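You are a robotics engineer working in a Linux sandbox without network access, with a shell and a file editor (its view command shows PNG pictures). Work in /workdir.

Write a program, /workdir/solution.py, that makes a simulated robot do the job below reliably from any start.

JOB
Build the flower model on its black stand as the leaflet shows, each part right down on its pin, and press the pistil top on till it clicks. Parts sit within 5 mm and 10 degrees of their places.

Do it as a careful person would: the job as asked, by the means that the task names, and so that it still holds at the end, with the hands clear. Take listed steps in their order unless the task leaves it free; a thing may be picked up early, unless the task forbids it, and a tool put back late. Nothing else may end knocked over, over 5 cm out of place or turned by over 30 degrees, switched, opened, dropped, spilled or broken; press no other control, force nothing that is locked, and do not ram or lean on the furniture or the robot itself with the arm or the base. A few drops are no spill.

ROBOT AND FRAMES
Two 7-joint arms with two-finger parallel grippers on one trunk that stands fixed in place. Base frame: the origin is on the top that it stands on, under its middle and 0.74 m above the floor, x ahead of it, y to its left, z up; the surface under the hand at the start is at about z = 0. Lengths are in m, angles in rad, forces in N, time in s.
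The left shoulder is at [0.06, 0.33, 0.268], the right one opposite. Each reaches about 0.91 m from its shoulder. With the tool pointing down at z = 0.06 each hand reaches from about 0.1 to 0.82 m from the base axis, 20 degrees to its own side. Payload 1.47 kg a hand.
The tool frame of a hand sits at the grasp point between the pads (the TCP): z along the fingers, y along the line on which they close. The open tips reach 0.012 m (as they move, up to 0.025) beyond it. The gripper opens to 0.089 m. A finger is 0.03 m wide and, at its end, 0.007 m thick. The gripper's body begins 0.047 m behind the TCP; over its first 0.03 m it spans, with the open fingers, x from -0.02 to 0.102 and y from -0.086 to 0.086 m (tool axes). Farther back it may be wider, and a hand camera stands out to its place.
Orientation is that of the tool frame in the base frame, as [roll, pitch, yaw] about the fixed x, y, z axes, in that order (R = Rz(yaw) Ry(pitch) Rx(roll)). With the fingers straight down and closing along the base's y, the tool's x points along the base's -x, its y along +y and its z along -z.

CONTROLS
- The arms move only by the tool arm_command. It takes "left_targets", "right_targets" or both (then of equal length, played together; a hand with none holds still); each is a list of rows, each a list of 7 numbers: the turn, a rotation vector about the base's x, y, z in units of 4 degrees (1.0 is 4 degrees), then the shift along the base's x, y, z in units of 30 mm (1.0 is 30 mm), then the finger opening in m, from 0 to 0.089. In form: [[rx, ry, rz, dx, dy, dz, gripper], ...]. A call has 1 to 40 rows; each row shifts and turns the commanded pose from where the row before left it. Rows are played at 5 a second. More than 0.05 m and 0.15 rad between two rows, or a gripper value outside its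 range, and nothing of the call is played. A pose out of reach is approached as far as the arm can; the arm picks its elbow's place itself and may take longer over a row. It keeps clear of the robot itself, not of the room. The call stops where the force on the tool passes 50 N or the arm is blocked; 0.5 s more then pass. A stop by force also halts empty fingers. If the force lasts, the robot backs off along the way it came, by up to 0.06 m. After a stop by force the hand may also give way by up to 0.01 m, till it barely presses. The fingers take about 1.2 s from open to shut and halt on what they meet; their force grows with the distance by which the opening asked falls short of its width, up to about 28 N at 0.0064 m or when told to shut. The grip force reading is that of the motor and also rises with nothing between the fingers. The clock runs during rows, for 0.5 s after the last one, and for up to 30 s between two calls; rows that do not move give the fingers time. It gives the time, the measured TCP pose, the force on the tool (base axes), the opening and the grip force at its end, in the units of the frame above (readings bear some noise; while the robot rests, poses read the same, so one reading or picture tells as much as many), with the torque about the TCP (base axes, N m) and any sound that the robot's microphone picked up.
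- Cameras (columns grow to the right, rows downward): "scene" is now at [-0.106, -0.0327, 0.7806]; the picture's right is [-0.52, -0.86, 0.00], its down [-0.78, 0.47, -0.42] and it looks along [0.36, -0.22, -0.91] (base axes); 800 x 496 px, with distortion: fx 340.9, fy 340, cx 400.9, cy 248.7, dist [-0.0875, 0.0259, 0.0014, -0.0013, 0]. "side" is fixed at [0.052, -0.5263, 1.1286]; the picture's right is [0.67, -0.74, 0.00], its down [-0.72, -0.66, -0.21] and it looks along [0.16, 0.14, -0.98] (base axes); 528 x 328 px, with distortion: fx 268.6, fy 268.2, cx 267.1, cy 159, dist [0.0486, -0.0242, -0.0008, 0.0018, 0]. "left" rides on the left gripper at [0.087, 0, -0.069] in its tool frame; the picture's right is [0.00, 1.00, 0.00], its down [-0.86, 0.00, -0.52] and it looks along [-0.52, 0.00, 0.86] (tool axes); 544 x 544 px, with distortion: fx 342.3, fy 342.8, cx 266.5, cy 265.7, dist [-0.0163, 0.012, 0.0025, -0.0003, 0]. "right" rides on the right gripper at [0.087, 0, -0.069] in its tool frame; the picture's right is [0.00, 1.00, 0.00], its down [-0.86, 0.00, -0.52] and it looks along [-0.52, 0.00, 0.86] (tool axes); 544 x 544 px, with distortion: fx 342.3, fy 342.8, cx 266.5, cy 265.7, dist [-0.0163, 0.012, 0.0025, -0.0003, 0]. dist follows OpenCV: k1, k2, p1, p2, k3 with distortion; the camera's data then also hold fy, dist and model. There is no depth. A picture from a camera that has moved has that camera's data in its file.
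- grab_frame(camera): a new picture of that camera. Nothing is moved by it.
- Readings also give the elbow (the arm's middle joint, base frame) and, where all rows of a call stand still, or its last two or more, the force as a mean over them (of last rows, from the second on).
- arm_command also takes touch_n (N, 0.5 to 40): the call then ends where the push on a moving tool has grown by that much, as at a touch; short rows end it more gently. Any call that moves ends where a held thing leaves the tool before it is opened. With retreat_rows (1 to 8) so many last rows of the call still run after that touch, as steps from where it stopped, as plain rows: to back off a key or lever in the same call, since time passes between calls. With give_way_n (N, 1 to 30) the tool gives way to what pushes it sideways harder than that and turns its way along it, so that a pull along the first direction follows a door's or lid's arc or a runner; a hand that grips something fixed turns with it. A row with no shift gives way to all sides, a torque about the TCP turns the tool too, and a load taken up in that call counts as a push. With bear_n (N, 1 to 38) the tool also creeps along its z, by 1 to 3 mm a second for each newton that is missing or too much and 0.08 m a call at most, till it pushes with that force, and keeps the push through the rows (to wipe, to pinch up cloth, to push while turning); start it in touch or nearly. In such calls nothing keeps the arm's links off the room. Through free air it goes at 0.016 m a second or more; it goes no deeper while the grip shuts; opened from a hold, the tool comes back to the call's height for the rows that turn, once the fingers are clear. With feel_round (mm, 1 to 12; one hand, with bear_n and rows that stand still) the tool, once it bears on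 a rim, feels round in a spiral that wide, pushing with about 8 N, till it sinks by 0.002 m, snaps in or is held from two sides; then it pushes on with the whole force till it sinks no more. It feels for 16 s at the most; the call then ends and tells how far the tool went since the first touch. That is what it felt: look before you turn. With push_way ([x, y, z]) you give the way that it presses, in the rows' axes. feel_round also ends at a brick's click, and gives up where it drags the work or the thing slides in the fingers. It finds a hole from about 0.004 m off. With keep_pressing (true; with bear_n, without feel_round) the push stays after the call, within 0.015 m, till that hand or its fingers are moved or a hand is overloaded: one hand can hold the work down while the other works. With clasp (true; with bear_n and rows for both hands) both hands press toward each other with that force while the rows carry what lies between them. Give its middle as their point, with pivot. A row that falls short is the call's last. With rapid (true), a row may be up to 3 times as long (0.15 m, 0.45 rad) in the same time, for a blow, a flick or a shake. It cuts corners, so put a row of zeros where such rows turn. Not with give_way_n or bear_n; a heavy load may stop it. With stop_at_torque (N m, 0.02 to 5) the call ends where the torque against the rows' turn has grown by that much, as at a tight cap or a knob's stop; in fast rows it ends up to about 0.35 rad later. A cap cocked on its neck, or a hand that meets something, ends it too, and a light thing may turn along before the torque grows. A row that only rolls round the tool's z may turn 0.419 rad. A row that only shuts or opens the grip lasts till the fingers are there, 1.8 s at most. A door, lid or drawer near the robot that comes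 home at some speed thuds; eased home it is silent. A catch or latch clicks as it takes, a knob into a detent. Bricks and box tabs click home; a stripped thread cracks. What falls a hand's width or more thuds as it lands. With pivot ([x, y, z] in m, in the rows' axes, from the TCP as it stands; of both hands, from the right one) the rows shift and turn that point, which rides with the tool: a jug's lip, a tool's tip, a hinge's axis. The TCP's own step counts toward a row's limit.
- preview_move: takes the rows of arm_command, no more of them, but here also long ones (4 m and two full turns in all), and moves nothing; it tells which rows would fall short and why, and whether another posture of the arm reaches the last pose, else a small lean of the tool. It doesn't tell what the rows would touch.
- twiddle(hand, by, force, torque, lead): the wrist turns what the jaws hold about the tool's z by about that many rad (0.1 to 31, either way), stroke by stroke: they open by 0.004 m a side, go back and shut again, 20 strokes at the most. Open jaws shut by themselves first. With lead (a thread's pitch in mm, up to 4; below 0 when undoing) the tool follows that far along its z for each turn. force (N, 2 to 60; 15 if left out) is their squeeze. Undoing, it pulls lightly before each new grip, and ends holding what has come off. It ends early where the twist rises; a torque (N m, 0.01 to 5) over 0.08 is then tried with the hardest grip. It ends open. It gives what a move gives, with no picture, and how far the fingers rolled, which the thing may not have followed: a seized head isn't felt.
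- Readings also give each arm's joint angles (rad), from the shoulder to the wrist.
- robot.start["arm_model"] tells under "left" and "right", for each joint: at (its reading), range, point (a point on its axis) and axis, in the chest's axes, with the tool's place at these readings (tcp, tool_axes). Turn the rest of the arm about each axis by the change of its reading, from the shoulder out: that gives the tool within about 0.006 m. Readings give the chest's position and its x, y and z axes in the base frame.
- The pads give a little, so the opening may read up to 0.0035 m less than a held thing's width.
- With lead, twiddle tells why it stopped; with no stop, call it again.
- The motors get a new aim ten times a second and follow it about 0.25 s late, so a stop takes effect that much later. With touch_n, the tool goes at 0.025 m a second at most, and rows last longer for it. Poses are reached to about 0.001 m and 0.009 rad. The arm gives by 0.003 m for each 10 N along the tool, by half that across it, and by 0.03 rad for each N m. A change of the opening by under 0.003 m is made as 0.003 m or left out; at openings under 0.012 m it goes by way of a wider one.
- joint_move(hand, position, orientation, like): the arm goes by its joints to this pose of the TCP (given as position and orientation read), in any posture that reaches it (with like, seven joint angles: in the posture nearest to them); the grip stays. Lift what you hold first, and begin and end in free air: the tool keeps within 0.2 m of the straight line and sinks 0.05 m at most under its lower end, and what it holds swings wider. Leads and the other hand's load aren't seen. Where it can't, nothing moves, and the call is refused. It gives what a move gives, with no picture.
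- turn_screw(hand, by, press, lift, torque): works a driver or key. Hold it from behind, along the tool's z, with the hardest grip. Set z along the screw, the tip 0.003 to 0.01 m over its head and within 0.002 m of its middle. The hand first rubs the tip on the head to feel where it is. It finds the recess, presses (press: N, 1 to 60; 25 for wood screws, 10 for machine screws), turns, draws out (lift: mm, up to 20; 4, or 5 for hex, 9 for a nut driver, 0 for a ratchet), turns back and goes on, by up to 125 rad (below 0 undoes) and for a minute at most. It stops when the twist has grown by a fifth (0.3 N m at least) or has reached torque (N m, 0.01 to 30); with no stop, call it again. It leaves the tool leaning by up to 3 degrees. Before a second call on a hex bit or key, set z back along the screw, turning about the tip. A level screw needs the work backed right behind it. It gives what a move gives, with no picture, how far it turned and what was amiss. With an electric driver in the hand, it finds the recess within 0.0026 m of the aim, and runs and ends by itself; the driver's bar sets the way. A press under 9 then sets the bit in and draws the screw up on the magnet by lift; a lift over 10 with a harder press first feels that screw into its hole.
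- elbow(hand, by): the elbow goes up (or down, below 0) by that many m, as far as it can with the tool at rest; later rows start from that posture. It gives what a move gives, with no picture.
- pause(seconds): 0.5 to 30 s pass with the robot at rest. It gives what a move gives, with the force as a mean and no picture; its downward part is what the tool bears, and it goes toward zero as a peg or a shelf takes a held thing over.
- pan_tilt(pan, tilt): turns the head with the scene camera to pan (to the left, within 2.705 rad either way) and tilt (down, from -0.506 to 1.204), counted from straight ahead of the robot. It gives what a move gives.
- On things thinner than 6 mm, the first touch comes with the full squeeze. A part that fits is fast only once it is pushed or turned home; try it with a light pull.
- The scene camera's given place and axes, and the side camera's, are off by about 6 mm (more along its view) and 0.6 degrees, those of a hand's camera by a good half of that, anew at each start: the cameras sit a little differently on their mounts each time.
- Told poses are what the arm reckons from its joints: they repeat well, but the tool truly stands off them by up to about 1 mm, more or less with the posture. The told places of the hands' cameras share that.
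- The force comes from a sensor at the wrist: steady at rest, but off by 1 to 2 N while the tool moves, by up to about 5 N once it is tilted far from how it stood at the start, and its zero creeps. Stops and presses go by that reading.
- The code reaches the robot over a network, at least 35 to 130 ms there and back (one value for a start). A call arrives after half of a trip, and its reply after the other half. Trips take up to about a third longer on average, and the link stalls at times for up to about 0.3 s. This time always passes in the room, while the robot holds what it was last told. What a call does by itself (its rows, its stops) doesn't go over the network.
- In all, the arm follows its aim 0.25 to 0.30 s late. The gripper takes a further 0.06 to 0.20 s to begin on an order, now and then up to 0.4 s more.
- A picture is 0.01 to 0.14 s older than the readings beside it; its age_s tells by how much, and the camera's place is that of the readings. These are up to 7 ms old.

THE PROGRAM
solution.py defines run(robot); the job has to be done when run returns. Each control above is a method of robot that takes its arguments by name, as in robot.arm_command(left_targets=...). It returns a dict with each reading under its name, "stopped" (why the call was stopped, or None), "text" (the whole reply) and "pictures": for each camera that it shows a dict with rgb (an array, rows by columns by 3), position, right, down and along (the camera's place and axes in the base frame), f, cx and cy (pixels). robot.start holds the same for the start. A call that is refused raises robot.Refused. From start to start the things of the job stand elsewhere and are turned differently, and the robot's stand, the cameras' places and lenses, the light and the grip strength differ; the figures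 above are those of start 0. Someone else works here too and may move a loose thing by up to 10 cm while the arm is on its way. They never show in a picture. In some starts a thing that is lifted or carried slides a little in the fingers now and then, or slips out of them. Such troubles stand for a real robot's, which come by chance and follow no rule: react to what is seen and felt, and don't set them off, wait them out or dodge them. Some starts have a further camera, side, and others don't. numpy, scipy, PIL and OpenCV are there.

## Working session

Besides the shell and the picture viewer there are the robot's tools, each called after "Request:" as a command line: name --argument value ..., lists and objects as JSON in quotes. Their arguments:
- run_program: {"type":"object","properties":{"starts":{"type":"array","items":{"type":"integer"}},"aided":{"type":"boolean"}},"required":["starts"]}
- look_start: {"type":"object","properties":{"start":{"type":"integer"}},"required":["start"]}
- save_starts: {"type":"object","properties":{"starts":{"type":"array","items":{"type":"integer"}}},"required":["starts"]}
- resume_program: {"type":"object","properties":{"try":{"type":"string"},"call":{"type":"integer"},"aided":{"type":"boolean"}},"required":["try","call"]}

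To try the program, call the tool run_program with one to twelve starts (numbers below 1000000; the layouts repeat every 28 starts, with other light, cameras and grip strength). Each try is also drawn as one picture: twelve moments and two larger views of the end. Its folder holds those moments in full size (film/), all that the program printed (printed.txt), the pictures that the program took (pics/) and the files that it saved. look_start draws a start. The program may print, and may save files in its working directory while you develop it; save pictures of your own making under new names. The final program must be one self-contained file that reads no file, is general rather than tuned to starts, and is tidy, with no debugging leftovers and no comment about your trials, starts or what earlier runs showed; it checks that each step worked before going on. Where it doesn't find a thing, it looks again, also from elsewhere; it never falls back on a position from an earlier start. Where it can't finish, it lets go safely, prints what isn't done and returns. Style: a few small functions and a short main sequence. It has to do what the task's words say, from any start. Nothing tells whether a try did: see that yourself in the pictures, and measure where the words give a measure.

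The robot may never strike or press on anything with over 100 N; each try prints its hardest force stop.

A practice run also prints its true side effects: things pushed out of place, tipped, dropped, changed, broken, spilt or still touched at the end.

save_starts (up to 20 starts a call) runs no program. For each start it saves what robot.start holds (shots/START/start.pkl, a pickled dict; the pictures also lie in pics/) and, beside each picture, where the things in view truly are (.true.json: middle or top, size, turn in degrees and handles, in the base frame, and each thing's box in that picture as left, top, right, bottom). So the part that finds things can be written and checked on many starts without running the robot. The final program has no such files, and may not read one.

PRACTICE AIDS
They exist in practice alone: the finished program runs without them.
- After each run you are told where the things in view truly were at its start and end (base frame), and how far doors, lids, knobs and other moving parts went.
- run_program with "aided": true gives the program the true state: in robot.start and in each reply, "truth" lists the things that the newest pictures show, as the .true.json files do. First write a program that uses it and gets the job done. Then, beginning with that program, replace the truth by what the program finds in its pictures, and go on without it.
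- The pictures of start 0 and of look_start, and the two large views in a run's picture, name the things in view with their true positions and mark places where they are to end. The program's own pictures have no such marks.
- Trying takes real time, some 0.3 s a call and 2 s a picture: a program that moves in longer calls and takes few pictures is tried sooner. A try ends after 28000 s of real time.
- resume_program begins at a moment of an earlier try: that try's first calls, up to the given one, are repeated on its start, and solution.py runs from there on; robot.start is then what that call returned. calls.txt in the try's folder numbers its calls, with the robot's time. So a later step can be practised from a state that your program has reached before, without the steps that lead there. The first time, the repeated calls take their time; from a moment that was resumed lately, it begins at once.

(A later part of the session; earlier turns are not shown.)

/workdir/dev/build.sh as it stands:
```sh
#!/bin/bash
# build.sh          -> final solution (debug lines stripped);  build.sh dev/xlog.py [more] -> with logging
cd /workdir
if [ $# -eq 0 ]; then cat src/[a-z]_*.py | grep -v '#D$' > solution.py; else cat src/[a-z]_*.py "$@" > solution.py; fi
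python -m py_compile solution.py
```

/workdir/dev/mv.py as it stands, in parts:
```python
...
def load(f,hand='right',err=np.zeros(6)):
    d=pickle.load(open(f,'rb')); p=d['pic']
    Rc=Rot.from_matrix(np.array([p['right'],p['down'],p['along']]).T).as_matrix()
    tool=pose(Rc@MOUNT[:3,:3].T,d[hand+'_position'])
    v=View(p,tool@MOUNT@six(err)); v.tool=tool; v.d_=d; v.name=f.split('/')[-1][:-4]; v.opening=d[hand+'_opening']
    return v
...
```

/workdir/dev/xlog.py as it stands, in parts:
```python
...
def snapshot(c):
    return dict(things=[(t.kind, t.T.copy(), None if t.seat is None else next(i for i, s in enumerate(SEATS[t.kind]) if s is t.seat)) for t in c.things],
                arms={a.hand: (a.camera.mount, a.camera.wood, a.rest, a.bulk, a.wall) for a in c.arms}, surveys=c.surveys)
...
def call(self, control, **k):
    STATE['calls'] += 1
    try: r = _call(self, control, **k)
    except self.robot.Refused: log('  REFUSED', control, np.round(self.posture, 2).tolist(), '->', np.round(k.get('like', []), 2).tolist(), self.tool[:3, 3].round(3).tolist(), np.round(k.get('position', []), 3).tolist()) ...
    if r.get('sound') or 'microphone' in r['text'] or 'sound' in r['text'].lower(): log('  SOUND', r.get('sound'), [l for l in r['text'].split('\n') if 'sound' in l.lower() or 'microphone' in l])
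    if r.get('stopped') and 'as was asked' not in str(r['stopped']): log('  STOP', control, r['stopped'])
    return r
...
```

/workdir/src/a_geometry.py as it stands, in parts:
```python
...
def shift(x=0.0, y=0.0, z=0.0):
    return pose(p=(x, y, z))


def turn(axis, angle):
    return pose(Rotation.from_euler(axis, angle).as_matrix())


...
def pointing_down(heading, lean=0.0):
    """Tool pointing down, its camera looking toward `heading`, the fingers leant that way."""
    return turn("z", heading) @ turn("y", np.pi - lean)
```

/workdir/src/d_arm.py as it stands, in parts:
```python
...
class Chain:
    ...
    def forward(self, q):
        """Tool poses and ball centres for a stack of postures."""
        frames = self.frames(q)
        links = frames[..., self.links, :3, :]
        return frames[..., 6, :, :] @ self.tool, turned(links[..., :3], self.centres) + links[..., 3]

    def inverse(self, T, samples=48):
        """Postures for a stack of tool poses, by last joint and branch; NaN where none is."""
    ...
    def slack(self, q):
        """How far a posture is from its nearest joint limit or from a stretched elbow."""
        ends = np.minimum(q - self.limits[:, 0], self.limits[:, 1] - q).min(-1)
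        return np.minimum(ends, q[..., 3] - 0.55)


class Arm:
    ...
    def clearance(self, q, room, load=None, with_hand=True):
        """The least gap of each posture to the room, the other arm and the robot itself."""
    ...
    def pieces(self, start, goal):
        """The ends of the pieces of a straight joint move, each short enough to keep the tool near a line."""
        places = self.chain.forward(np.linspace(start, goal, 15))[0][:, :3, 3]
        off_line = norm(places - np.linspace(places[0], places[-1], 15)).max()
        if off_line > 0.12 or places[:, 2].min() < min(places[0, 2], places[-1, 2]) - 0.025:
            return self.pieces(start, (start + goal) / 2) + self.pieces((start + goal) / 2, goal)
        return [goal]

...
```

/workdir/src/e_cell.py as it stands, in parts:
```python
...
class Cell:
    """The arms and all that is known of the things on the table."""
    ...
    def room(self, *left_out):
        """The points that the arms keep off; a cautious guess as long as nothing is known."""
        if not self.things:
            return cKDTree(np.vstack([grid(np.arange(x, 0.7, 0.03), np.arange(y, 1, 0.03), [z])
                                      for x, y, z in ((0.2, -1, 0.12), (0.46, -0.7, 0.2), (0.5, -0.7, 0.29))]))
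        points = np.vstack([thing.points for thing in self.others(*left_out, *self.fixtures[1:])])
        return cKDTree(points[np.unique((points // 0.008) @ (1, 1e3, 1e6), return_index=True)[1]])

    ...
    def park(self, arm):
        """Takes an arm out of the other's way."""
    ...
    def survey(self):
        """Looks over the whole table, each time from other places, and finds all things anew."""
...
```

```bash
cd /workdir && grep -h REFUSED runs/017_start*/log.txt | cut -c1-220 | awk 'NR%3==1' | head -40; ls runs/017_start3; grep -i -m5 "refus" runs/017_start3/calls.txt | cut -c1-400
```

```text
77 166   REFUSED joint_move [-0.65, -0.5, 0.79, 2.72, -2.44, 0.02, 1.7] -> [-0.78, 0.01, 0.96, 2.3, -1.42, 0.69, -0.53] [0.435, 0.294, 0.148] [0.596, 0.329, 0.217]
133 294   REFUSED joint_move [0.89, 0.75, -1.32, 2.85, 2.12, -0.26, 0.59] -> [0.44, 0.39, -1.54, 2.56, 0.85, -0.49, -2.9] [0.114, -0.644, 0.133] [0.163, -0.846, 0.28]
262 566   REFUSED joint_move [-0.25, -0.05, 0.4, 2.23, -1.0, -0.48, -1.57] -> [-0.18, -0.57, 0.99, 2.3, 0.09, 0.11, -2.64] [0.6, 0.089, 0.402] [0.419, -0.096, 0.434]
286 605   REFUSED joint_move [-0.96, -0.05, 1.07, 1.23, -0.49, 1.78, -2.3] -> [-1.66, -0.78, 1.61, 0.77, -0.47, 2.15, -2.9] [0.51, 0.387, 0.559] [0.427, 0.158, 0.613]
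375 694   REFUSED joint_move [-0.51, -0.88, -0.81, 1.23, 0.81, 2.65, 0.25] -> [0.24, -1.1, -1.13, 1.35, 1.3, 2.72, 0.0] [-0.038, -0.355, 0.65] [-0.123, -0.48, 0.635]
206 389   REFUSED joint_move [-0.52, 0.37, -0.96, 1.6, -1.83, -0.6, -0.79] -> [-0.48, 0.21, -1.39, 1.99, -1.29, -0.4, -0.3] [0.376, -0.903, 0.376] [0.065, -0.962, 0.398]
211 396   REFUSED joint_move [-0.11, 0.24, -1.17, 0.93, -0.84, -0.72, -0.58] -> [0.33, 0.13, -1.45, 0.28, 0.2, -0.85, -0.36] [0.475, -0.594, 0.94] [0.065, -0.207, 1.078]
214 396   REFUSED joint_move [-0.11, 0.24, -1.17, 0.93, -0.84, -0.72, -0.58] -> [0.91, -0.22, -0.94, 1.07, 0.06, -0.48, 0.14] [0.475, -0.594, 0.94] [0.342, -0.49, 1.07]
475 931   REFUSED joint_move [0.41, -0.53, 0.25, 2.41, 2.01, -0.13, 0.12] -> [0.6, -0.12, 0.49, 1.5, 1.51, 0.07, -1.31] [0.478, -0.128, 0.407] [0.365, 0.18, 0.751]
481 937   REFUSED joint_move [-0.43, 0.06, -0.11, 1.48, 1.77, -1.38, 1.32] -> [-0.78, -0.01, -0.78, 1.24, 1.32, -0.22, 1.88] [0.261, -0.741, 0.593] [-0.058, -0.882, 0.851]
816 1561   REFUSED joint_move [0.12, -0.3, -0.94, 2.33, -0.28, 1.01, -2.51] -> [-0.89, -1.19, -1.11, 2.6, 0.51, 0.99, -0.95] [0.321, -0.641, 0.193] [0.06, -0.666, 0.375]
299 585   REFUSED joint_move [1.34, 0.1, -1.13, 2.01, 0.02, 1.07, 0.98] -> [2.24, -0.5, -1.34, 2.15, -0.69, 1.05, -2.26] [0.533, -0.23, 0.222] [0.423, -0.014, 0.228]
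406 776   REFUSED joint_move [0.39, 0.05, -1.11, 2.45, -1.65, -0.26, 0.43] -> [0.67, -0.28, -0.68, 2.42, -0.72, 0.66, 1.02] [0.493, -0.537, 0.155] [0.527, -0.382, 0.222]
79 176   REFUSED joint_move [-0.7, -0.59, -1.23, 2.75, 2.56, -0.0, -1.74] -> [-0.4, -0.26, -0.77, 2.5, 1.35, 0.33, 0.44] [0.017, -0.669, 0.095] [0.278, -0.769, 0.219]
197 436   REFUSED joint_move [0.56, -0.38, -0.31, 2.72, -2.89, -0.68, -2.35] -> [0.76, 0.09, 0.03, 2.1, -1.45, 0.17, -0.16] [0.23, 0.21, 0.131] [0.47, -0.128, 0.274]
201 442   REFUSED joint_move [0.94, -0.19, -0.34, 1.97, -1.96, -0.22, -0.99] -> [1.35, 0.01, -0.4, 1.19, -1.16, 0.25, 0.51] [0.46, -0.074, 0.477] [0.386, -0.154, 0.857]
205 442   REFUSED joint_move [0.94, -0.19, -0.34, 1.97, -1.96, -0.22, -0.99] -> [-0.16, -1.55, 0.11, 3.01, -1.15, 0.19, 0.4] [0.46, -0.074, 0.477] [0.357, 0.326, 0.478]
208 442   REFUSED joint_move [0.94, -0.19, -0.34, 1.97, -1.96, -0.22, -0.99] -> [0.81, -0.46, -0.5, 1.93, -2.43, -1.0, 1.27] [0.46, -0.074, 0.477] [0.346, 0.098, 0.496]
211 442   REFUSED joint_move [0.94, -0.19, -0.34, 1.97, -1.96, -0.22, -0.99] -> [0.56, -0.59, -0.92, 1.82, -1.83, -0.38, 0.38] [0.46, -0.074, 0.477] [0.507, 0.491, 0.696]
436 883   REFUSED joint_move [-0.26, 0.08, -0.18, 2.2, 2.66, -0.46, -2.47] -> [-1.45, 0.7, 1.02, 1.59, 1.42, -0.53, -1.9] [0.408, -0.59, 0.153] [0.519, -0.88, 0.271]
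440 895   REFUSED joint_move [-1.36, -0.44, 1.61, 2.17, 2.72, -0.73, -1.44] -> [-1.71, 0.24, 2.23, 1.87, 2.81, -0.72, -1.44] [0.45, -0.35, 0.228] [0.501, -0.168, 0.349]
954 2026   REFUSED joint_move [-0.45, 0.37, -0.41, 1.19, 1.07, 1.68, 2.07] -> [0.22, 0.13, -0.59, 0.64, 0.81, 1.54, 0.65] [0.609, -0.563, 0.466] [0.551, -0.288, 0.788]
calls.txt
film
film.png
log.txt
pics
printed.txt
solution.py
start.pkl
views.pkl
```

```bash
cd /workdir && sed -n 165,176p runs/017_start3/calls.txt | cut -c1-300; cat runs/017_start3/printed.txt | head; cat dev/exp7.py; grep -rh -i "refus" runs/01[56]_start*/log.txt runs/01[456]_start*/printed.txt | cut -c1-400 | head -8
```

```text
165 312.9 s arm_command
166 314.6 s arm_command
167 317.6 s arm_command
168 318.7 s arm_command
169 318.8 s grab_frame
170 321.3 s joint_move
171 323.3 s joint_move
172 325.1 s joint_move
173 327.3 s joint_move
174 328.8 s joint_move
175 328.8 s grab_frame
176 332.9 s arm_command
Not done: 5 of the stamen parts.
Not done: 5 of the petal parts.


def _run(robot):
    c = Cell(robot)
    recs = []
    with open('/workdir/runs/015_start12/views.pkl', 'rb') as f:
        while True:
            try: recs.append(pickle.load(f))
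            except EOFError: break
    restore(c, next(d for d in recs if d['call'] >= 45))
    L, R = c.arms
    for a in c.arms: a.rest = None
    c.park(L); c.park(R); arm = R; room = c.room(); rng = np.random.default_rng(1); out = []
    for n in range(70):
        while True:
            a, r = rng.uniform(-1.6, 1.6), rng.uniform(0.11, 0.2)
            T = shift(0.06 + r * np.cos(a), -0.33 + r * np.sin(a), rng.uniform(0.1, 0.17)) @ pointing_down(rng.uniform(0, 6.3), rng.normal(0, 0.35))
            q = arm.chain.inverse(T[None])[0]; q = q[arm.chain.slack(q) > 0.08]
            if len(q): q = q[arm.clearance(q, room) > 0.008]
            if len(q): break
        g = q[rng.integers(len(q))]
        try: way = arm.route(g, room, None)
        except Trouble: log('noroute', arm.posture, g); continue
        for a, b in zip(way, way[1:]):
            try: arm.swing(a, b); res = 'ok %.2f' % np.abs(arm.posture - b).max()
            except Trouble as e:
                res = 'refused ' + str(e)[-40:]
                for m in np.linspace(arm.posture, b, 9)[1:]:
                    try: arm.swing(arm.posture, m); res += ' +%.1f' % np.abs(arm.posture - m).max()
                    except Trouble: res += ' X'; out.append(('X', arm.posture, m)); break
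            log('R', res, a, b, np.round(arm.clearance(np.array([b]), room) * 1000))
            out.append((res, a, b))
            if 'X' in res: break
    pickle.dump(out, open('out.pkl', 'wb'))
  94  186 TROUBLE the right arm refused a move: it found no way there; nothing moved
 538 1000 TROUBLE the right arm refused a move: it found no way there; nothing moved
 542 1007 TROUBLE the right arm refused a move: it found no way there; nothing moved
 547 1017 TROUBLE the right arm refused a move: it found no way there; nothing moved
 556 1032 TROUBLE the right arm refused a move: it found no way there; nothing moved
 561 1042 TROUBLE the right arm refused a move: it found no way there; nothing moved
 566 1051 TROUBLE the right arm refused a move: it found no way there; nothing moved
6 15   REFUSED joint_move [-1.6, 0.54, 2.1, 2.77, 1.63, -0.68, 1.26] -> [-1.69, 0.79, 2.46, 3.02, 2.14, -0.96, 1.89] [0.419, -0.301, 0.132] [0.255, -0.323, 0.11]
```

```bash
cd /workdir && cut -c1-170 runs/017_start3/log.txt | sed -n '/^691 .*pistil direct/,$p' | grep -v "^right_\|^left_" | head -120
```

```text
691 1334 pistil direct [0.26, -0.75, 0.02] r w19+11 tip[-3, 0, 54] lean 1/96 to [0.32, -0.44]
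696 1347   inspect pistil 2 0.59 moved [-0.3  0.3 -0.4] tilt 97
696 1347   plan r w18+11 tip[8, 0, 52] lean 1/96 to [0.32, -0.44]
700 1360   before 0.7 0.83 [-0.1 -0. -0.1][-0.1 -0.1 -0.2] v700
703 1366   grip 18.5 open 17.5 F[ 0.2 -0.8 -1.1] 
706 1370   held 0.56 [0. -0.3 -0. ][-0.4 -0.1 -0.2] open 17.5 v706
711 1378   held 0.58 [0.4 0.3 1.6][0.4 0.9 0.2] open 17.1 v711
713 1383   held 0.6 [-0.2 0.  0.1][-0.  0.4 0.2] open 17.1 v713
713 1383   stand 0.0 [0. 0. 0.][0. 0. -0.]
716 1385   held 0.59 [0.3 0.3 1.5][0.4 0.9 0.1] open 17.1 v716
722 1394   held 0.21 [-1.7 -0.5 0.2][-0.9 2.1 0. ] open 9.9 v722
722 1394   SLID? 0.57 [5. 0. 8.4][-0.4 -4.1 0.3]
724 1404   down [0.3 0. 0.1][-0.  0.1 -0.1] open 9.9 F[ 0.   0.  -0.6] stop
727 1409 TROUBLE the stand is no longer where it was
763 1455 survey [324.9 -436.1  1. ][0.1 -0.1 -99. ] pet73 pet69 pet68 pet68 sta72 sta70 sta69 sta68 sta68 pis71
763 1455 pistil direct [0.1, -0.74, 0.01] r w19+11 tip[5, 0, 54] lean 49/48 to [0.32, -0.44]
768 1477   inspect pistil 2 0.67 moved [-0.7 -0.3 -0.4] tilt 97
768 1477   plan r w19+11 tip[-3, 0, 53] lean 49/48 to [0.32, -0.44]
772 1485   before 0.72 0.89 [-0.5 -0.2 -0.3][-0.1 0.2 0. ] v772
775 1490   grip 19.0 open 17.5 F[-0.4 -0.7 -1.3] 
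778 1494   held 0.73 [0. -0.5 -0.9][-0.4 0. -0.1] open 17.5 v778
780 1499   held 0.52 [-1.5 0.4 0.5][0.3 1.5 0.2] open 17.5 v780
782 1503   held 0.54 [0.7 -0.2 -0.1][-0.3 -0.7 -0. ] open 17.5 v782
782 1503   stand 0.46 [-0.1 -0.1 0.1][0.1 0. 0.1]
786 1511   slid 2.5 off [0.8 0.3] open 17.5 F[ 0.1 -0.6  0. ] stop
787 1511   stand 0.45 [0.1 -0.3 1.1][0.1 0. 0. ]
787 1511   on pin 0.53 [-0.1 0.2 2.8][0.1 2.7 -0. ] v787
791 1517   stand 0.49 [0.5 -0.2 1. ][0.1 -0.1 0.1]
791 1517   on pin 0.66 [-0.1 0.3 2.4][0. -0.9 -0.5] v790
795 1528   press 3.4 open 0.0 F[-0.3 -0.5 -0.3] stop .0241, 0.2909, 0.5609]
right joints allow a turn about the tool's z of: [4.189, -4.189]
chest position: [-0.0002, -0.0001, 0.2681]
chest axes: [[1.0, 0.0, 0.0], [0.0, 1.0, 0.0], [0.0, 0.0, 1.0]]
head pan, tilt: [-0.592, 1.042]
stopped in row 21 (right hand): the force on the tool changed by as much as was asked; the commanded pose now lies on the row's line, as far along as the tool got
796 1529   press 3.2 open 0.0 F[ 0.2 -0.5 -0.5] stop 
797 1531   press 3.2 open 0.0 F[ 0.1 -0.3 -0.6] stop 
798 1533   press 3.2 open 0.0 F[ 0.1 -0.5 -0.8] stop 
799 1534   press 3.3 open 0.0 F[ 0.  -0.8 -0.8] stop 
800 1535 stamen direct [0.32, -0.64, 0.04] r w15+11 tip[0, 0, 45] lean 0/0 to [0.35, -0.43]
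805 1544   inspect stamen 2 0.7 moved [ 0.3  0.1 -1.5] tilt 0
805 1544   plan r w15+11 tip[0, 0, 45] lean 0/0 to [0.35, -0.43]
809 1551   before 0.63 0.76 [-0.1 0.2 -0.2][0.1 -0.  0.1] v809
812 1557   grip 14.8 open 13.7 F[-0.4 -0.8 -1.5] 
815 1561   held 0.67 [0. 0.2 0.4][0.2 0.5 0. ] open 13.7 v815
816 1561   REFUSED joint_move [0.12, -0.3, -0.94, 2.33, -0.28, 1.01, -2.51] -> [-0.89, -1.19, -1.11, 2.6, 0.51, 0.99, -0.95] [0.321, -0.641, 0.193] [0.06, -0.666, 0.375]
819 1569   held 0.68 [-0.1 0.2 -0.1][0.2 0. 0.2] open 13.7 v819
821 1574   held 0.23 [-0.7 0.1 -0.1][-0.1 0.7 -0. ] open 13.7 v821
821 1574   SLID? 0.32 [24.  0.5 10.2][0.2 -28.7  0.4]
821 1574   stand 0.56 [-1.2 0.4 0.6][-0.2 0. -0.2]
823 1577   slid 16.7 off [1.1 0.1] open 13.7 F[-0.2 -1.1 -0.6] stop
825 1578   held 0.4 [-3.5 2.3 -0.3][2.1 3.2 -0. ] open 13.7 v825
825 1578   SLID? 0.61 [-10.  -0.7 -2.6][-0.7 11. -0.2]
825 1578   stand 0.65 [0.3 0.5 0.4][0.2 0. 0. ]
829 1586   slid 0.7 off [0.2 0.2] open 13.7 F[ 0.  -0.9 -1.4] stop
830 1586   stand 0.63 [-0.1 -0.  0.4][0.1 0.1 -0. ]
830 1586   on pin 0.44 [0.1 -0.1 -2.1][-0.1 1.9 0.2] v830
834 1592   stand 0.62 [-0.2 -0.3 0.5][0.2 0.1 0. ]
834 1592   on pin 0.66 [-0.4 -0.1 4.5][-0.4 -0.3 -0.4] v833
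834 1592 stamen direct [0.36, -0.43, 0.11] r w15+11 tip[0, 0, 45] lean 0/0 to [0.36, -0.43]
839 1602   inspect stamen 2 0.0 moved [-0.  -0.5  1.3] tilt 1
844 1610   inspect stamen 4 0.0 moved [ 0.1 -0.2  1.2] tilt 0
844 1610 TROUBLE a stamen is no longer where it was
844 1610 stamen direct [0.32, -0.68, 0.04] r w15+11 tip[0, 0, 45] lean 0/0 to [0.36, -0.43]
849 1616   inspect stamen 2 0.76 moved [0.2 0.2 0.6] tilt 0
849 1616   plan r w15+11 tip[0, 0, 45] lean 0/0 to [0.36, -0.43]
853 1626   before 0.68 0.73 [-0.1 -0.1 -0.3][0.2 -0.  0.2] v853
856 1632   grip 14.8 open 14.1 F[ 0.  -0.6 -1.1] 
859 1636   held 0.64 [-0.4 0.5 -0.2][0.6 0.2 0. ] open 14.1 v859
862 1644   held 0.65 [-0.2 -0.1 -0.1][-0.1 0.1 0.2] open 14.1 v862
866 1649   held 0.61 [-0.7 -0. -0. ][-0.1 0.8 0.2] open 14.1 v866
869 1652   held 0.73 [0.3 0. -0.1][0. -0.4 0.2] open 14.1 v869
871 1660   down [-0.4 -0.3 -0.3][-0.2 -0.2 -0.1] open 14.1 F[ 0.  -0.8 -0.7] stop
874 1665 TROUBLE something is in the way of the stamen
874 1665 stamen direct [0.32, -0.72, 0.04] r w15+11 tip[0, 0, 45] lean 0/0 to [0.36, -0.43]
879 1674   inspect stamen 2 0.52 moved [-0.2 -0.1 -0.4] tilt 0
879 1674   plan r w15+11 tip[0, 0, 45] lean 0/0 to [0.36, -0.43]
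883 1681   before 0.65 0.58 [-0.1 -0.1 -0.4][-0.  0.1 -0.3] v883
886 1687   grip 14.8 open 14.1 F[-0.5 -0.6 -1.4] 
889 1691   held 0.67 [-0.  0.1 0.2][0.1 0.2 -0. ] open 14.1 v889
892 1698   held 0.7 [-0.3 0.1 -0.1][0.1 0.3 0. ] open 14.1 v892
896 1703   held 0.68 [-1.2 0.3 -0. ][0.4 1.3 0. ] open 14.1 v896
899 1711   held 0.71 [0.3 -0.1 -0. ][-0.1 -0.3 0. ] open 13.7 v899
901 1719   down [0.3 0.1 -0.8][0.2 -0.3 -0.1] open 13.7 F[-0.4 -0.8 -1.1] stop
904 1725 TROUBLE something is in the way of the stamen
907 1732 END real 1746 cpu 340
```

```bash
cd /workdir && cut -c1-150 runs/017_start11/log.txt | grep -v "REFUSED\|^right_\|^left_" | sed -n '/core direct/,$p' | head -110
```

```text
323 615 core direct [0.16, -0.21, 0.01] l w20+11 tip[-4, 0, 18] lean 12/12 to [0.34, -0.23]
337 653   inspect core 2 0.62 moved [ 1.1 -0.3  1.5] tilt 0
337 653   plan l w20+11 tip[-4, 0, 18] lean 12/12 to [0.34, -0.23]
343 678   before 0.55 0.67 [-0.1 0.2 -0.1][0.  0.3 -0.7] v343
346 684   grip 19.8 open 19.5 F[0.  0.4 0.1] 
349 688   held 0.48 [1. -0.4 0.1][-0.6 -2.4 0.1] open 19.5 v349
351 691   held 0.48 [-0.9 -0.1 -0.1][-0.4 2.2 0.2] open 19.5 v351
353 694   held 0.57 [0.7 -0.1 0.1][-0. -1.7 0.1] open 19.5 v353
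353 694   stand 0.55 [0.2 -0.  0.3][0. -0.  0.1]
357 705   slid 1.8 off [ 0.  -0.6] open 19.5 F[-0.6  0.3  1. ] stop
358 705   stand 0.51 [-0.2 0.2 0.4][-0.1 0.2 0. ]
358 705   on pin 0.52 [0. -0.2 1.3][0.4 1. 0.1] v358
362 711   stand 0.55 [-0.2 -0.1 0.2][-0.  0.2 -0.1]
362 711   on pin 0.47 [0. 0.1 1.1][0.2 -0.3 0.4] v361
362 711 pistil direct [0.26, -0.57, 0.05] r w19+11 tip[0, 0, 54] lean 1/0 to [0.34, -0.23]
370 728   inspect pistil 2 0.46 moved [-0.1  0.2 -0.7] tilt 0
370 728   plan r w19+11 tip[0, 0, 54] lean 0/0 to [0.34, -0.23]
374 735   before 0.45 0.66 [0.1 0.1 -0.2][-0.2 0. -0.7] v374
377 741   grip 19.0 open 17.5 F[ 0.   0.1 -0.4] 
380 746   held 0.47 [-0.2 0.2 -0.3][0.2 -0.1 -0.1] open 17.5 v380
382 752   held 0.46 [-0.6 0.2 -0.1][0.1 0.5 -0.3] open 17.5 v382
384 756   held 0.56 [0.5 0.3 0.1][0.3 -0.4 -0.1] open 17.5 v384
384 756   stand 0.49 [0.2 -0. -0.3][-0.  0.  0.1]
388 765   slid 3.6 off [ 0.2 -0.1] open 17.5 F[-0.2  0.1  0.9] stop
390 766   held 0.53 [-0.6 0.1 -0. ][0.1 0.5 0.5] open 17.5 v390
390 766   stand 0.51 [0.2 0.2 -0.2][-0. -0.1 0. ]
394 775   slid 3.5 off [0.5 0.1] open 17.5 F[-0.2 -0.1  0.4] stop
396 777   held 0.55 [-0.1 -0.1 0. ][-0.1 0.1 0.1] open 17.5 v396
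396 777   stand 0.5 [-0. -0.2 -0.5][-0.1 -0.1 0. ]
400 786   slid 4.3 off [0.7 0.1] open 17.5 F[0.2 0.1 0.9] stop
402 788   held 0.54 [-2.6 -0. -0.1][-0.1 2.3 0.1] open 17.5 v402
402 788   stand 0.5 [-0.3 0.2 -0.2][-0. -0.1 -0. ]
406 797   slid 3.2 off [0.5 0.2] open 17.5 F[0.  0.1 0.7] stop
408 799   held 0.51 [1.6 -0.  0.1][-0.1 -1.4 0.1] open 17.5 v408
408 799   stand 0.51 [-0. -0.1 -0.4][-0. -0.  0.1]
412 808   slid 3.7 off [ 0.4 -0.6] open 17.5 F[ 0.  -0.4  0.5] stop
414 810   held 0.57 [-0.7 -0.5 0. ][-0.4 0.6 -0.2] open 17.5 v414
414 810   stand 0.5 [0.2 0. -0.1][-0. -0. -0.1]
418 818   slid 3.0 off [0.4 0.6] open 17.5 F[-0.1  0.7  0.8] stop
419 818   stand 0.49 [-0.2 -0. -0.5][-0. -0. -0.]
419 818   on pin 0.53 [-0.8 -0.2 3.9][0.9 0.9 -0.5] v419
421 820   held 0.54 [-0.8 1.4 0.1][1. 0.8 0.1] open 17.5 v421
421 820   stand 0.5 [-0.  0. -0.6][-0.1 -0.  0.1]
425 829   slid 14.0 off [0.5 0.1] open 17.5 F[ 0.1  0.1 -0.4] stop
427 830   held 0.45 [-0.9 0.4 0.1][0.5 0.9 0.1] open 17.5 v427
427 830   stand 0.49 [-0.1 -0.1 -0.7][-0. -0.1 -0. ]
431 839   slid 15.7 off [0.8 0.3] open 17.5 F[ 0.3 -0.1  1.1] stop
434 842   held 0.38 [-1.1 1.5 0.1][1.1 1.1 -0.2] open 17.5 v434
434 842   SLID? 0.53 [-7.2 1.4 -0.2][1.  7.2 -0.4]
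436 850   held 0.58 [0.4 -0.7 -0.1][-0.5 -0.4 0.1] open 17.5 v436
438 858   down [-0. -0.2 -1. ][-0.2 0.  0.3] open 17.5 F[ 0.   0.3 -0.3] stop
441 864 TROUBLE the pistil doesn't go onto its pin
441 864 pistil direct [0.46, 0.07, 0.04] r w19+11 tip[0, 0, 54] lean 0/0 to [0.34, -0.23]
446 871   inspect pistil 2 0.53 moved [-0.5  0.3  1.1] tilt 0
446 871   plan r w19+11 tip[0, 0, 54] lean 0/0 to [0.34, -0.23]
450 878   before 0.41 0.65 [0. 0.2 0. ][0.1 0. 0. ] v450
453 883   grip 19.0 open 17.5 F[ 0.1  0.3 -0.3] 
456 888   held 0.5 [-0.3 0.1 -0.2][0.2 0.1 0.2] open 17.5 v456
458 891   held 0.49 [-0.6 0.3 -0. ][-0.1 0.6 -0.2] open 17.5 v458
460 895   held 0.53 [0.3 0.1 0. ][0.2 -0.2 0.3] open 17.5 v460
460 895   stand 0.5 [0.4 0.1 -0.3][-0. -0. 0.]
464 905   slid 3.0 off [ 0.8 -0. ] open 17.5 F[-0.3 -0.2  0.2] stop
466 906   held 0.55 [-0.4 0.  0.2][0.  0.5 -0.1] open 17.5 v466
466 906   stand 0.5 [0. -0.1 -0.6][0. -0. -0.]
470 916   slid 3.4 off [0.3 0.3] open 17.5 F[0.5 0.  0.6] stop
472 917   held 0.55 [-0.3 0.1 -0.2][0.1 0.1 -0.3] open 17.5 v472
472 917   stand 0.48 [-0. -0.1 -0.7][0. -0. 0.]
476 929   slid 3.7 off [0.6 0.4] open 17.5 F[-0.1 -0.1  1.1] stop
478 930   held 0.55 [-2.6 0. -0.1][0.  2.4 -0.2] open 17.5 v478
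478 930   stand 0.5 [-0.  0.5 -0.5][0. -0. 0.]
482 940   slid 2.9 off [0.9 0.2] open 17.5 F[0.4 0.5 0.5] stop
483 940   stand 0.5 [-0.2 -0.2 -0.5][-0. -0.1 -0.1]
483 940   on pin 0.54 [-0.2 -0.2 3.3][-0.1 -1.3 -0.7] v483
485 942   held 0.51 [2.2 -0.3 0.2][-0.2 -2.  0.3] open 17.5 v485
485 942   stand 0.5 [0.1 -0.1 -0.3][-0. -0. -0.]
489 951   slid 2.7 off [ 0.5 -0.9] open 17.5 F[ 0.9 -0.7  1. ] stop
490 951   stand 0.52 [-0.1 0.4 -0.2][0. -0.1 0. ]
490 951   on pin 0.5 [-0.4 0.1 2.7][-0.9 1. -0.1] v490
494 958   stand 0.48 [0.1 -0.3 -0.2][-0.1 -0.1 0.2]
494 958   on pin 0.55 [-0.7 -0.2 3.1][-0.3 0.2 0.7] v493
494 958 pistil direct [0.34, -0.23, 0.13] r w19+11 tip[0, 0, 54] lean 0/0 to [0.34, -0.23]
499 963   inspect pistil 2 0.0 moved [-0.3  0.2  2.5] tilt 1
505 976   inspect pistil 4 0.0 moved [-0.6 -0.4  3.1] tilt 0
505 976 TROUBLE a pistil is no longer where it was
505 976 TROUBLE a pistil is missing
541 1027 survey [336.7 -225.1  0.3][0.1 -0.1 179.2] pet65 pet63 pet63 pet60 pet51 sta67 sta67 sta67 sta63 sta62
541 1027 TROUBLE a pistil is missing
577 1088 survey [336.9 -225.   0.3][0.  -0.2 179.2] pet61 pet61 pet59 pet58 pet53 sta71 sta67 sta67 sta66 sta61
577 1088 TROUBLE a pistil is missing
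613 1143 survey [336.7 -224.9  -1.1][0.1 -0.1 179.2] pet66 pet65 pet61 pet59 pet59 sta65 sta57 sta56 sta54 sta53
613 1143 TROUBLE a pistil is missing
648 1203 survey [336.6 -225.1  0.3][0.1 -0.1 179.2] pet68 pet63 pet63 pet60 pet50 sta67 sta66 sta65 sta63 sta63
648 1203 TROUBLE a pistil is missing
684 1264 survey [336.8 -225.1  0.1][0.1 -0.2 179.2] pet64 pet57 pet57 pet55 pet55 sta68 sta68 sta66 sta65 sta61
684 1264 TROUBLE a pistil is missing
720 1321 survey [337.3 -225.1  -0.6][0.2 -0.1 179.4] pet65 pet60 pet58 pet55 pet54 sta62 sta55 sta54 sta52 sta49
720 1321 TROUBLE a pistil is missing
755 1385 survey [336.8 -224.9  0.2][0.1 -0.1 179.3] pet65 pet61 pet60 pet59 pet53 sta71 sta70 sta69 sta67 sta64
755 1385 TROUBLE a pistil is missing
791 1447 survey [336.7 -225.2  0.1][0.  -0.1 179.2] pet63 pet58 pet57 pet56 pet50 sta69 sta68 sta65 sta63 sta59
791 1447 TROUBLE a pistil is missing
827 1505 survey [336.6 -225.5  -0.8][0.1  0.1 179.3] pet66 pet65 pet61 pet59 pet56 sta58 sta49 sta48 sta46 sta32
827 1505 TROUBLE a pistil is missing
828 1522 END real 1506 cpu 282
```

```bash
cd /workdir && cut -c1-150 runs/017_start1/log.txt | grep -v "  held\|  stand\|  inspect\|  before" | head -50; sed -n 1,46p dev/lib.py
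```

```text
38 48 survey [317.2 -122.7  -0.3][-0.  0. -1.1] pet71 pet69 pet68 pet66 pet64 sta54 sta50 sta48 sta45 sta45 lea73 sep59 sep58 sep57 lea55 cup54 pis46 
38 48 petal aside [0.28, 0.04, 0.04] l w13+11 tip[-7, 0, 6] lean 9/20 to [0.51, 0.16]
42 84   plan l w13+11 tip[-7, 0, 6] lean 10/20 to [0.51, 0.16]
49 103   grip 12.5 open 12.4 F[ 0.1  0.  -0.2] 
57 119   down [1.5 0.5 -0.5][0.2 -0.3 -0.2] open 12.4 F[-0.3  0.   0. ] 
60 125 leaf detour [0.42, 0.34, 0.01] l w12+6 tip[-13, 0, 12] lean 48/18 to [0.52, 0.3]
65 144   plan l w12+6 tip[-13, 0, 14] lean 49/18 to [0.52, 0.3]
73 161   grip 12.3 open 12.4 F[ 0.   0.4 -0.3] 
77 166   REFUSED joint_move [-0.65, -0.5, 0.79, 2.72, -2.44, 0.02, 1.7] -> [-0.78, 0.01, 0.96, 2.3, -1.42, 0.69, -0.53] [0.435, 0.294, 0.148] [0.596, 
84 185   down [0.2 -0. -0.4][-0.2 0.2 0.1] open 12.4 F[-0.5 -0.2  0.5] stop
87 191 leaf direct [0.56, 0.3, 0.01] l w45+11 tip[53, 0, 26] lean 6/12 to [0.26, -0.19]
92 201   plan l w45+11 tip[53, 0, 26] lean 6/12 to [0.26, -0.19]
99 218   grip 45.3 open 45.9 F[-0.3 -0.1  0.6] 
104 229   REFUSED joint_move [-0.89, -0.38, 1.43, 2.28, -0.68, 0.94, 1.4] -> [0.55, 0.44, 0.78, 1.79, -0.18, 0.9, 2.26] [0.504, 0.203, 0.237] [0.231, 
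106 229   REFUSED joint_move [-0.89, -0.38, 1.43, 2.28, -0.68, 0.94, 1.4] -> [-1.13, 0.62, 1.35, 1.99, -0.65, 1.21, -2.63] [0.504, 0.203, 0.237] [0.53
106 229 TROUBLE the left arm doesn't take that way
106 229 leaf direct [0.53, 0.22, 0.23] l w45+11 tip[53, 0, 26] lean 53/12 to [0.26, -0.19]
115 242 TROUBLE a leaf is no longer where it was
115 242 leaf detour [0.15, -0.6, 0.01] r w12+6 tip[-4, 0, 11] lean 48/18 to [0.53, 0.29]
121 257   plan r w12+6 tip[-14, 0, 17] lean 55/30 to [0.06, 0.16]
129 289   grip 12.3 open 12.4 F[-0.1 -0.5 -0.2] 
133 294   REFUSED joint_move [0.89, 0.75, -1.32, 2.85, 2.12, -0.26, 0.59] -> [0.44, 0.39, -1.54, 2.56, 0.85, -0.49, -2.9] [0.114, -0.644, 0.133] [0.16
138 311   REFUSED joint_move [0.34, -0.56, -1.26, 2.63, 2.01, 0.21, 0.48] -> [0.66, -0.17, -0.47, 2.34, 1.29, 0.59, -0.74] [0.373, -0.636, 0.156] [0.5
144 327   down [0.2 -0.2 0.2][0.2 -0.1 0.1] open 12.4 F[-0.2 -0.5  0.6] stop
147 332 leaf direct [0.1, 0.16, 0.01] r w45+11 tip[45, 0, 24] lean 18/0 to [0.26, -0.05]
153 343   plan r w45+11 tip[45, 0, 24] lean 17/0 to [0.26, -0.05]
161 360   grip 45.3 open 45.6 F[ 0.3 -0.7 -0.1] 
170 379   slid 10.9 off [-0.5  0.9] open 45.6 F[ 0.1  0.2 -0.5] stop
176 389   slid -0.1 off [-0.5  0.6] open 45.6 F[-0.8  2.   1.5] 
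177 389   on pin 0.52 [-0.4 0.4 1.6][0.3 1.2 -0. ] v177
181 394   on pin 0.58 [-0.3 -0.3 0.9][-0.6 2.1 0.2] v180
181 394 TROUBLE a leaf is missing
217 443 survey [317.2 -122.4  0.7][0.1 0.1 -1. ] pet74 pet72 pet68 pet64 pet64 sta59 sta54 sta53 sta52 sta47 lea61 sep60 sep56 sep54 cup51 sep46 pis44
217 443 leaf aside [0.58, 0.32, 0.01] l w24+11 tip[-8, 7, 4] lean 1/3 to [0.49, 0.28]
222 481   plan l w24+11 tip[-8, 7, 4] lean 3/3 to [0.48, 0.28]
231 499   grip 23.7 open 24.3 F[-0.2  0.5 -0.1] 
239 519   down [0.8 0.8 -0.1][0. -0.2 0.2] open 24.0 F[-0.2  0.5  0.4] stop
242 524 leaf detour [0.5, 0.32, 0.01] l w12+6 tip[-14, 0, 17] lean 53/30 to [0.53, 0.23]
247 535   plan l w12+6 tip[-14, 0, 17] lean 53/30 to [0.53, 0.25]
256 555   grip 12.3 open 12.4 F[ 0.4 -1.   0.3] 
260 559   REFUSED joint_move [-0.58, 0.48, 0.06, 2.15, -2.09, -1.09, -0.49] -> [-0.12, 0.27, 0.04, 2.27, -1.0, 0.38, -1.32] [0.457, 0.298, 0.149] [0.5
262 566   REFUSED joint_move [-0.25, -0.05, 0.4, 2.23, -1.0, -0.48, -1.57] -> [-0.18, -0.57, 0.99, 2.3, 0.09, 0.11, -2.64] [0.6, 0.089, 0.402] [0.419,
263 566   REFUSED joint_move [-0.25, -0.05, 0.4, 2.23, -1.0, -0.48, -1.57] -> [0.61, -0.2, 0.5, 1.91, 0.19, 0.26, -2.08] [0.6, 0.089, 0.402] [0.316, -
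264 566   REFUSED joint_move [-0.25, -0.05, 0.4, 2.23, -1.0, -0.48, -1.57] -> [-0.48, 0.01, 1.18, 1.72, -1.42, 0.42, -0.92] [0.6, 0.089, 0.402] [0.586
272 582   down [-0.5 0.  0.8][-0.1 0.1 0.2] open 12.4 F[-0.1 -0.2  0.6] stop
275 587 TROUBLE the left arm doesn't take that way
275 587 leaf direct [0.54, 0.32, 0.01] l w45+11 tip[45, 0, 24] lean 18/0 to [0.26, -0.19]
282 598   plan l w45+11 tip[45, 0, 24] lean 18/0 to [0.26, -0.19]
286 605   REFUSED joint_move [-0.96, -0.05, 1.07, 1.23, -0.49, 1.78, -2.3] -> [-1.66, -0.78, 1.61, 0.77, -0.47, 2.15, -2.9] [0.51, 0.387, 0.559] [0.42
293 617   grip 45.3 open 45.9 F[-0.3 -0.2  0.8] 
"""loads src/*.py into this module + helpers for offline work"""
import glob,pickle,json,time,sys,os
for _f in sorted(glob.glob('/workdir/src/[a-z]_*.py')): exec(compile(open(_f).read(),_f,'exec'))
np.set_printoptions(suppress=True,precision=2,linewidth=160)
def loadview(f,cams,hand=None):
    d=pickle.load(open(f,'rb')); h=hand or d.get('hand','right')
    v=View(cams[h],d['pic'],d[h+'_position'],d[h+'_opening']); v.name=f.split('/')[-1][:-4]; v.side=h; v.d=d; return v
def survey(s):
    d=glob.glob(f'/workdir/runs/01[01]_start{s}')[0]; cams={'left':Camera(),'right':Camera()}
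    c=f'/workdir/my/cal{s}.pkl'
    if os.path.exists(c):
        for h,(m,w) in pickle.load(open(c,'rb')).items(): cams[h].mount,cams[h].wood=m,w
    views=[loadview(f,cams) for f in sorted(glob.glob(d+'/survey_*.pkl'))]
    if not os.path.exists(c):
        for h in cams: cams[h].calibrate([v for v in views if v.side==h])
        pickle.dump({h:(k.mount,k.wood) for h,k in cams.items()},open(c,'wb'))
    return views,cams
def mosaic(views,z=0.01,res=0.001,xr=(-0.05,0.68),yr=(-1.0,0.7),nearest=False):
    xs=np.arange(xr[1],xr[0],-res); ys=np.arange(yr[1],yr[0],-res); P=grid(xs,ys,[z]); st=[];ds=[]
    for v in views:
        uv=v.project(P); ok=sample(v.free,uv)>0
        c=sample(v.rgb,uv).astype(np.float32); c[~ok]=np.nan; st.append(c.astype(np.float16)); ds.append(np.where(ok,norm(P[:,:2]-v.T[:2,3]),9))
    if nearest: m=np.array(st)[np.argmin(ds,0),np.arange(len(P))]
    else:
        import warnings; warnings.simplefilter('ignore'); m=np.nanmean(np.array(st,np.float32),0)
    return np.nan_to_num(m).reshape(len(xs),len(ys),3).astype(np.uint8)[...,::-1].copy()
def sheet(ims,cols,out):
    H=max(i.shape[0] for i in ims);W=max(i.shape[1] for i in ims); rows=(len(ims)+cols-1)//cols
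    m=np.zeros((rows*H,cols*W,3),np.uint8)
    for k,i in enumerate(ims): m[k//cols*H:k//cols*H+i.shape[0],k%cols*W:k%cols*W+i.shape[1]]=i
    cv2.imwrite(out,m)
def crop(v,p,r,size=240,pts=(),label=None):
    X=apply(inv(v.T),[p]); uv=v.pixels(X)[0]; R=r/X[0,2]*342
    M=np.array([[-2*R/size,0,uv[0]+R],[0,-2*R/size,uv[1]+R]])
    im=cv2.warpAffine(v.rgb[:,:,::-1].copy(),M,(size,size),flags=cv2.INTER_CUBIC|cv2.WARP_INVERSE_MAP).copy()
    for k,q in enumerate(pts):
        for a in (uv+R-q)*size/(2*R): cv2.circle(im,tuple((a*16).round().astype(int)),12,[(255,255,0),(255,0,255),(0,0,255)][k%3],-1,cv2.LINE_AA,4)
    cv2.putText(im,label or getattr(v,'name',''),(3,12),0,0.42,(255,0,0),1); return im
def truth(s):
    return json.load(open(f'/workdir/shots/{s}/pics/000_scene.true.json'))
def show(thing,views,others=(),n=3,size=200,label=None,r=None):
    s=Sight(best_views(views,thing.centre,n),others)
    return [crop(v,thing.centre,r or thing.shape.radius*1.15+0.005,size,[v.outline(thing.shape,thing.T,c)[1]],label) for v,c in zip(s.views,s.covers)]
def tilt(T): return np.degrees(np.arccos(np.clip(T[2,2],-1,1)))
def yaw(T): return np.degrees(np.arctan2(T[1,0]-T[0,1],T[0,0]+T[1,1]))
VERBOSE=0
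```

```bash
cd /workdir && cat > dev/exp8.py <<'EOF'


def _run(robot):
    c = Cell(robot); c.survey()
    L, R = c.arms
    c.park(L); c.park(R); room = c.room(); rng = np.random.default_rng(int(c.stand.T[0, 3] * 1e5)); out = []
    def go(arm, b):
        a = arm.posture; T = arm.chain.forward(b)[0]; t0 = arm.readings['clock']
        try:
            r = arm.call("joint_move", hand=arm.hand, position=T[:3, 3].tolist(), like=b.tolist(), orientation=Rotation.from_matrix(T[:3, :3]).as_euler("xyz").tolist())
            res = ('ok', r['text'][:200], r['stopped'])
        except robot.Refused as e: res = ('refused', str(e))
        out.append(dict(hand=arm.hand, a=a, b=b, q=arm.posture, res=res, dt=arm.readings['clock'] - t0, tool=arm.tool))
        pickle.dump((out, snapshot(c)), open('out.pkl', 'wb'))
        return res[0] == 'ok' and np.abs(arm.posture - b).max() < 0.3
    for arm in (R, L):
        arm.aim = arm.tool; c.park(arm.other)
        for n in range(110):
            for _ in range(3000):
                T = shift(rng.uniform(0.0, 0.58), arm.chain.shoulder[1] + rng.uniform(-0.5, 0.5), rng.uniform(0.14, 0.4)) @ pointing_down(rng.uniform(0, 6.3), rng.normal(0, 0.6)) @ turn('z', rng.uniform(0, 6.3))
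                q = arm.chain.inverse(T[None])[0]; q = q[arm.chain.slack(q) > 0.1]
                if len(q): q = q[arm.chain.forward(q)[1][:, 6:8, 2].mean(1) - arm.chain.shoulder[2] > 0.15]
                if not len(q): continue
                g = q[rng.integers(len(q))]
                line = np.linspace(arm.posture, g, 40)
                if arm.clearance(line, room)[1:].min() > min(0.03, arm.clearance(line[:1], room)[0]) and len(arm.pieces(arm.posture, g)) == 1: break
            else: continue
            start = arm.posture
            if not go(arm, g) and out[-1]['res'][0] != 'ok':
                for m in np.linspace(start, g, 4)[1:]:
                    if not go(arm, m): break
        arm.aim = arm.tool
EOF
dev/build.sh dev/xlog.py dev/exp8.py; python -c "
import pickle,numpy as np
s=pickle.load(open('runs/017_start3/start.pkl','rb'))
m=s['arm_model']['right']
for k in m: print(k,np.round(m[k],3).tolist())"
```

```text
at [-1.527, -0.267, -0.02, 2.12, -0.006, 1.288, 1.598]
range [[-3.054, 3.054], [-2.025, 2.059], [-3.054, 3.054], [-0.052, 3.159], [-3.054, 3.054], [-1.658, 3.107], [-3.054, 3.054]]
point [[0.06, -0.33, 0.0], [0.06, -0.33, 0.0], [0.057, -0.253, 0.283], [0.058, -0.303, 0.296], [0.066, -0.654, 0.276], [0.066, -0.654, 0.276], [0.068, -0.73, 0.179]]
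axis [[0.0, 0.0, 1.0], [0.999, 0.044, 0.0], [-0.012, 0.264, 0.964], [1.0, 0.024, 0.005], [0.025, -0.96, -0.278], [1.0, 0.026, 0.0], [0.0, -0.001, -1.0]]Traceback (most recent call last):
  File "<string>", line 5, in <module>
    for k in m: print(k,np.round(m[k],3).tolist())
                        ~~~~~~~~^^^^^^^^
    return _wrapfunc(a, 'round', decimals=decimals, out=out)
    return _wrapit(obj, method, *args, **kwds)
    result = getattr(arr, method)(*args, **kwds)
numpy._core._exceptions._UFuncOutputCastingError: Cannot cast ufunc 'multiply' output from dtype('float64') to dtype('bool') with casting rule 'same_kind'
```

Request:
run_program --starts '[3,11]'

```text
start 3: the program ran to its end; ended at 866 s after 261 calls; force stops 0; side effects: none; picture: runs/018_start3/film.png
truly, at the start (base frame, m): flower model stand middle [0.325, -0.435, 0.058], turned 171.0 degrees; model leaf middle [0.494, 0.027, 0.009], turned 36.0 degrees; model leaf middle [0.283, -0.833, 0.029], turned 0.0 degrees; narrow sepal middle [0.193, -0.898, 0.01], turned -21.0 degrees; model petal middle [0.275, -0.05, 0.011], turned 102.0 degrees; stamen middle [0.323, -0.641, 0.042], turned -90.0 degrees; narrow sepal middle [0.379, -0.589, 0.01], turned 21.0 degrees; model petal middle [0.043, -0.202, 0.005], turned 122.0 degrees; stamen middle [0.323, -0.68, 0.042], turned -90.0 degrees; narrow sepal middle [0.11, -0.468, 0.01], turned 105.0 degrees; model petal middle [0.278, -0.258, 0.036], turned 0.0 degrees; stamen middle [0.323, -0.719, 0.042], turned -90.0 degrees; narrow sepal middle [0.583, -0.709, 0.01], turned 69.0 degrees; model petal middle [0.393, -0.175, 0.036], turned 0.0 degrees; stamen middle [0.323, -0.758, 0.042], turned -90.0 degrees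; narrow sepal middle [0.079, -0.596, 0.01], turned -123.0 degrees
truly, at the end (base frame, m): flower model stand middle [0.325, -0.435, 0.058], turned 171.0 degrees; model leaf middle [0.494, 0.027, 0.009], turned 36.0 degrees; model leaf middle [0.283, -0.833, 0.029], turned 0.0 degrees; narrow sepal middle [0.193, -0.898, 0.01], turned -21.0 degrees; model petal middle [0.275, -0.05, 0.011], turned 102.0 degrees; stamen middle [0.323, -0.641, 0.042], turned -90.0 degrees; narrow sepal middle [0.379, -0.589, 0.01], turned 21.0 degrees; model petal middle [0.043, -0.202, 0.005], turned 122.0 degrees; stamen middle [0.323, -0.68, 0.042], turned -90.0 degrees; narrow sepal middle [0.11, -0.468, 0.01], turned 105.0 degrees; model petal middle [0.278, -0.258, 0.036], turned 0.0 degrees; stamen middle [0.323, -0.719, 0.042], turned -90.0 degrees; narrow sepal middle [0.583, -0.709, 0.01], turned 69.0 degrees; model petal middle [0.393, -0.175, 0.036], turned 0.0 degrees; stamen middle [0.323, -0.758, 0.042], turned -90.0 degrees; narrow sepal middle [0.079, -0.596, 0.01], turned -123.0 degrees

start 11: the program ran to its end; ended at 887 s after 262 calls; force stops 0; side effects: none; picture: runs/018_start11/film.png
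truly, at the start (base frame, m): flower model stand middle [0.337, -0.226, 0.058], turned 89.0 degrees; model leaf middle [0.291, 0.122, 0.029], turned 6.0 degrees; model leaf middle [0.179, -0.635, 0.009], turned 90.0 degrees; narrow sepal middle [0.42, -0.445, 0.02], turned -31.0 degrees; model petal middle [0.129, 0.136, 0.011], turned 177.0 degrees; stamen middle [0.323, -0.441, 0.042], turned -90.0 degrees; narrow sepal middle [0.435, -0.556, 0.02], turned 94.0 degrees; model petal middle [0.188, 0.027, 0.036], turned 6.0 degrees; stamen middle [0.323, -0.48, 0.042], turned -90.0 degrees; narrow sepal middle [0.35, -0.711, 0.01], turned -4.0 degrees; model petal middle [0.197, -0.055, 0.036], turned 6.0 degrees; stamen middle [0.323, -0.519, 0.042], turned -90.0 degrees; narrow sepal middle [0.525, -0.534, 0.01], turned 86.0 degrees; model petal middle [0.303, 0.04, 0.036], turned 6.0 degrees; stamen middle [0.323, -0.558, 0.042], turned -90.0 degrees; narrow sepal middle [0.583, -0.658, 0.01], turned -95.0 degrees
truly, at the end (base frame, m): flower model stand middle [0.337, -0.226, 0.058], turned 89.0 degrees; model leaf middle [0.291, 0.122, 0.029], turned 6.0 degrees; model leaf middle [0.179, -0.635, 0.009], turned 90.0 degrees; narrow sepal middle [0.42, -0.445, 0.02], turned -31.0 degrees; model petal middle [0.129, 0.136, 0.011], turned 177.0 degrees; stamen middle [0.323, -0.441, 0.042], turned -90.0 degrees; narrow sepal middle [0.435, -0.556, 0.02], turned 94.0 degrees; model petal middle [0.188, 0.027, 0.036], turned 6.0 degrees; stamen middle [0.323, -0.48, 0.042], turned -90.0 degrees; narrow sepal middle [0.35, -0.711, 0.01], turned -4.0 degrees; model petal middle [0.197, -0.055, 0.036], turned 6.0 degrees; stamen middle [0.323, -0.519, 0.042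], turned -90.0 degrees; narrow sepal middle [0.525, -0.534, 0.01], turned 86.0 degrees; model petal middle [0.303, 0.04, 0.036], turned 6.0 degrees; stamen middle [0.323, -0.558, 0.042], turned -90.0 degrees; narrow sepal middle [0.583, -0.658, 0.01], turned -95.0 degrees
```

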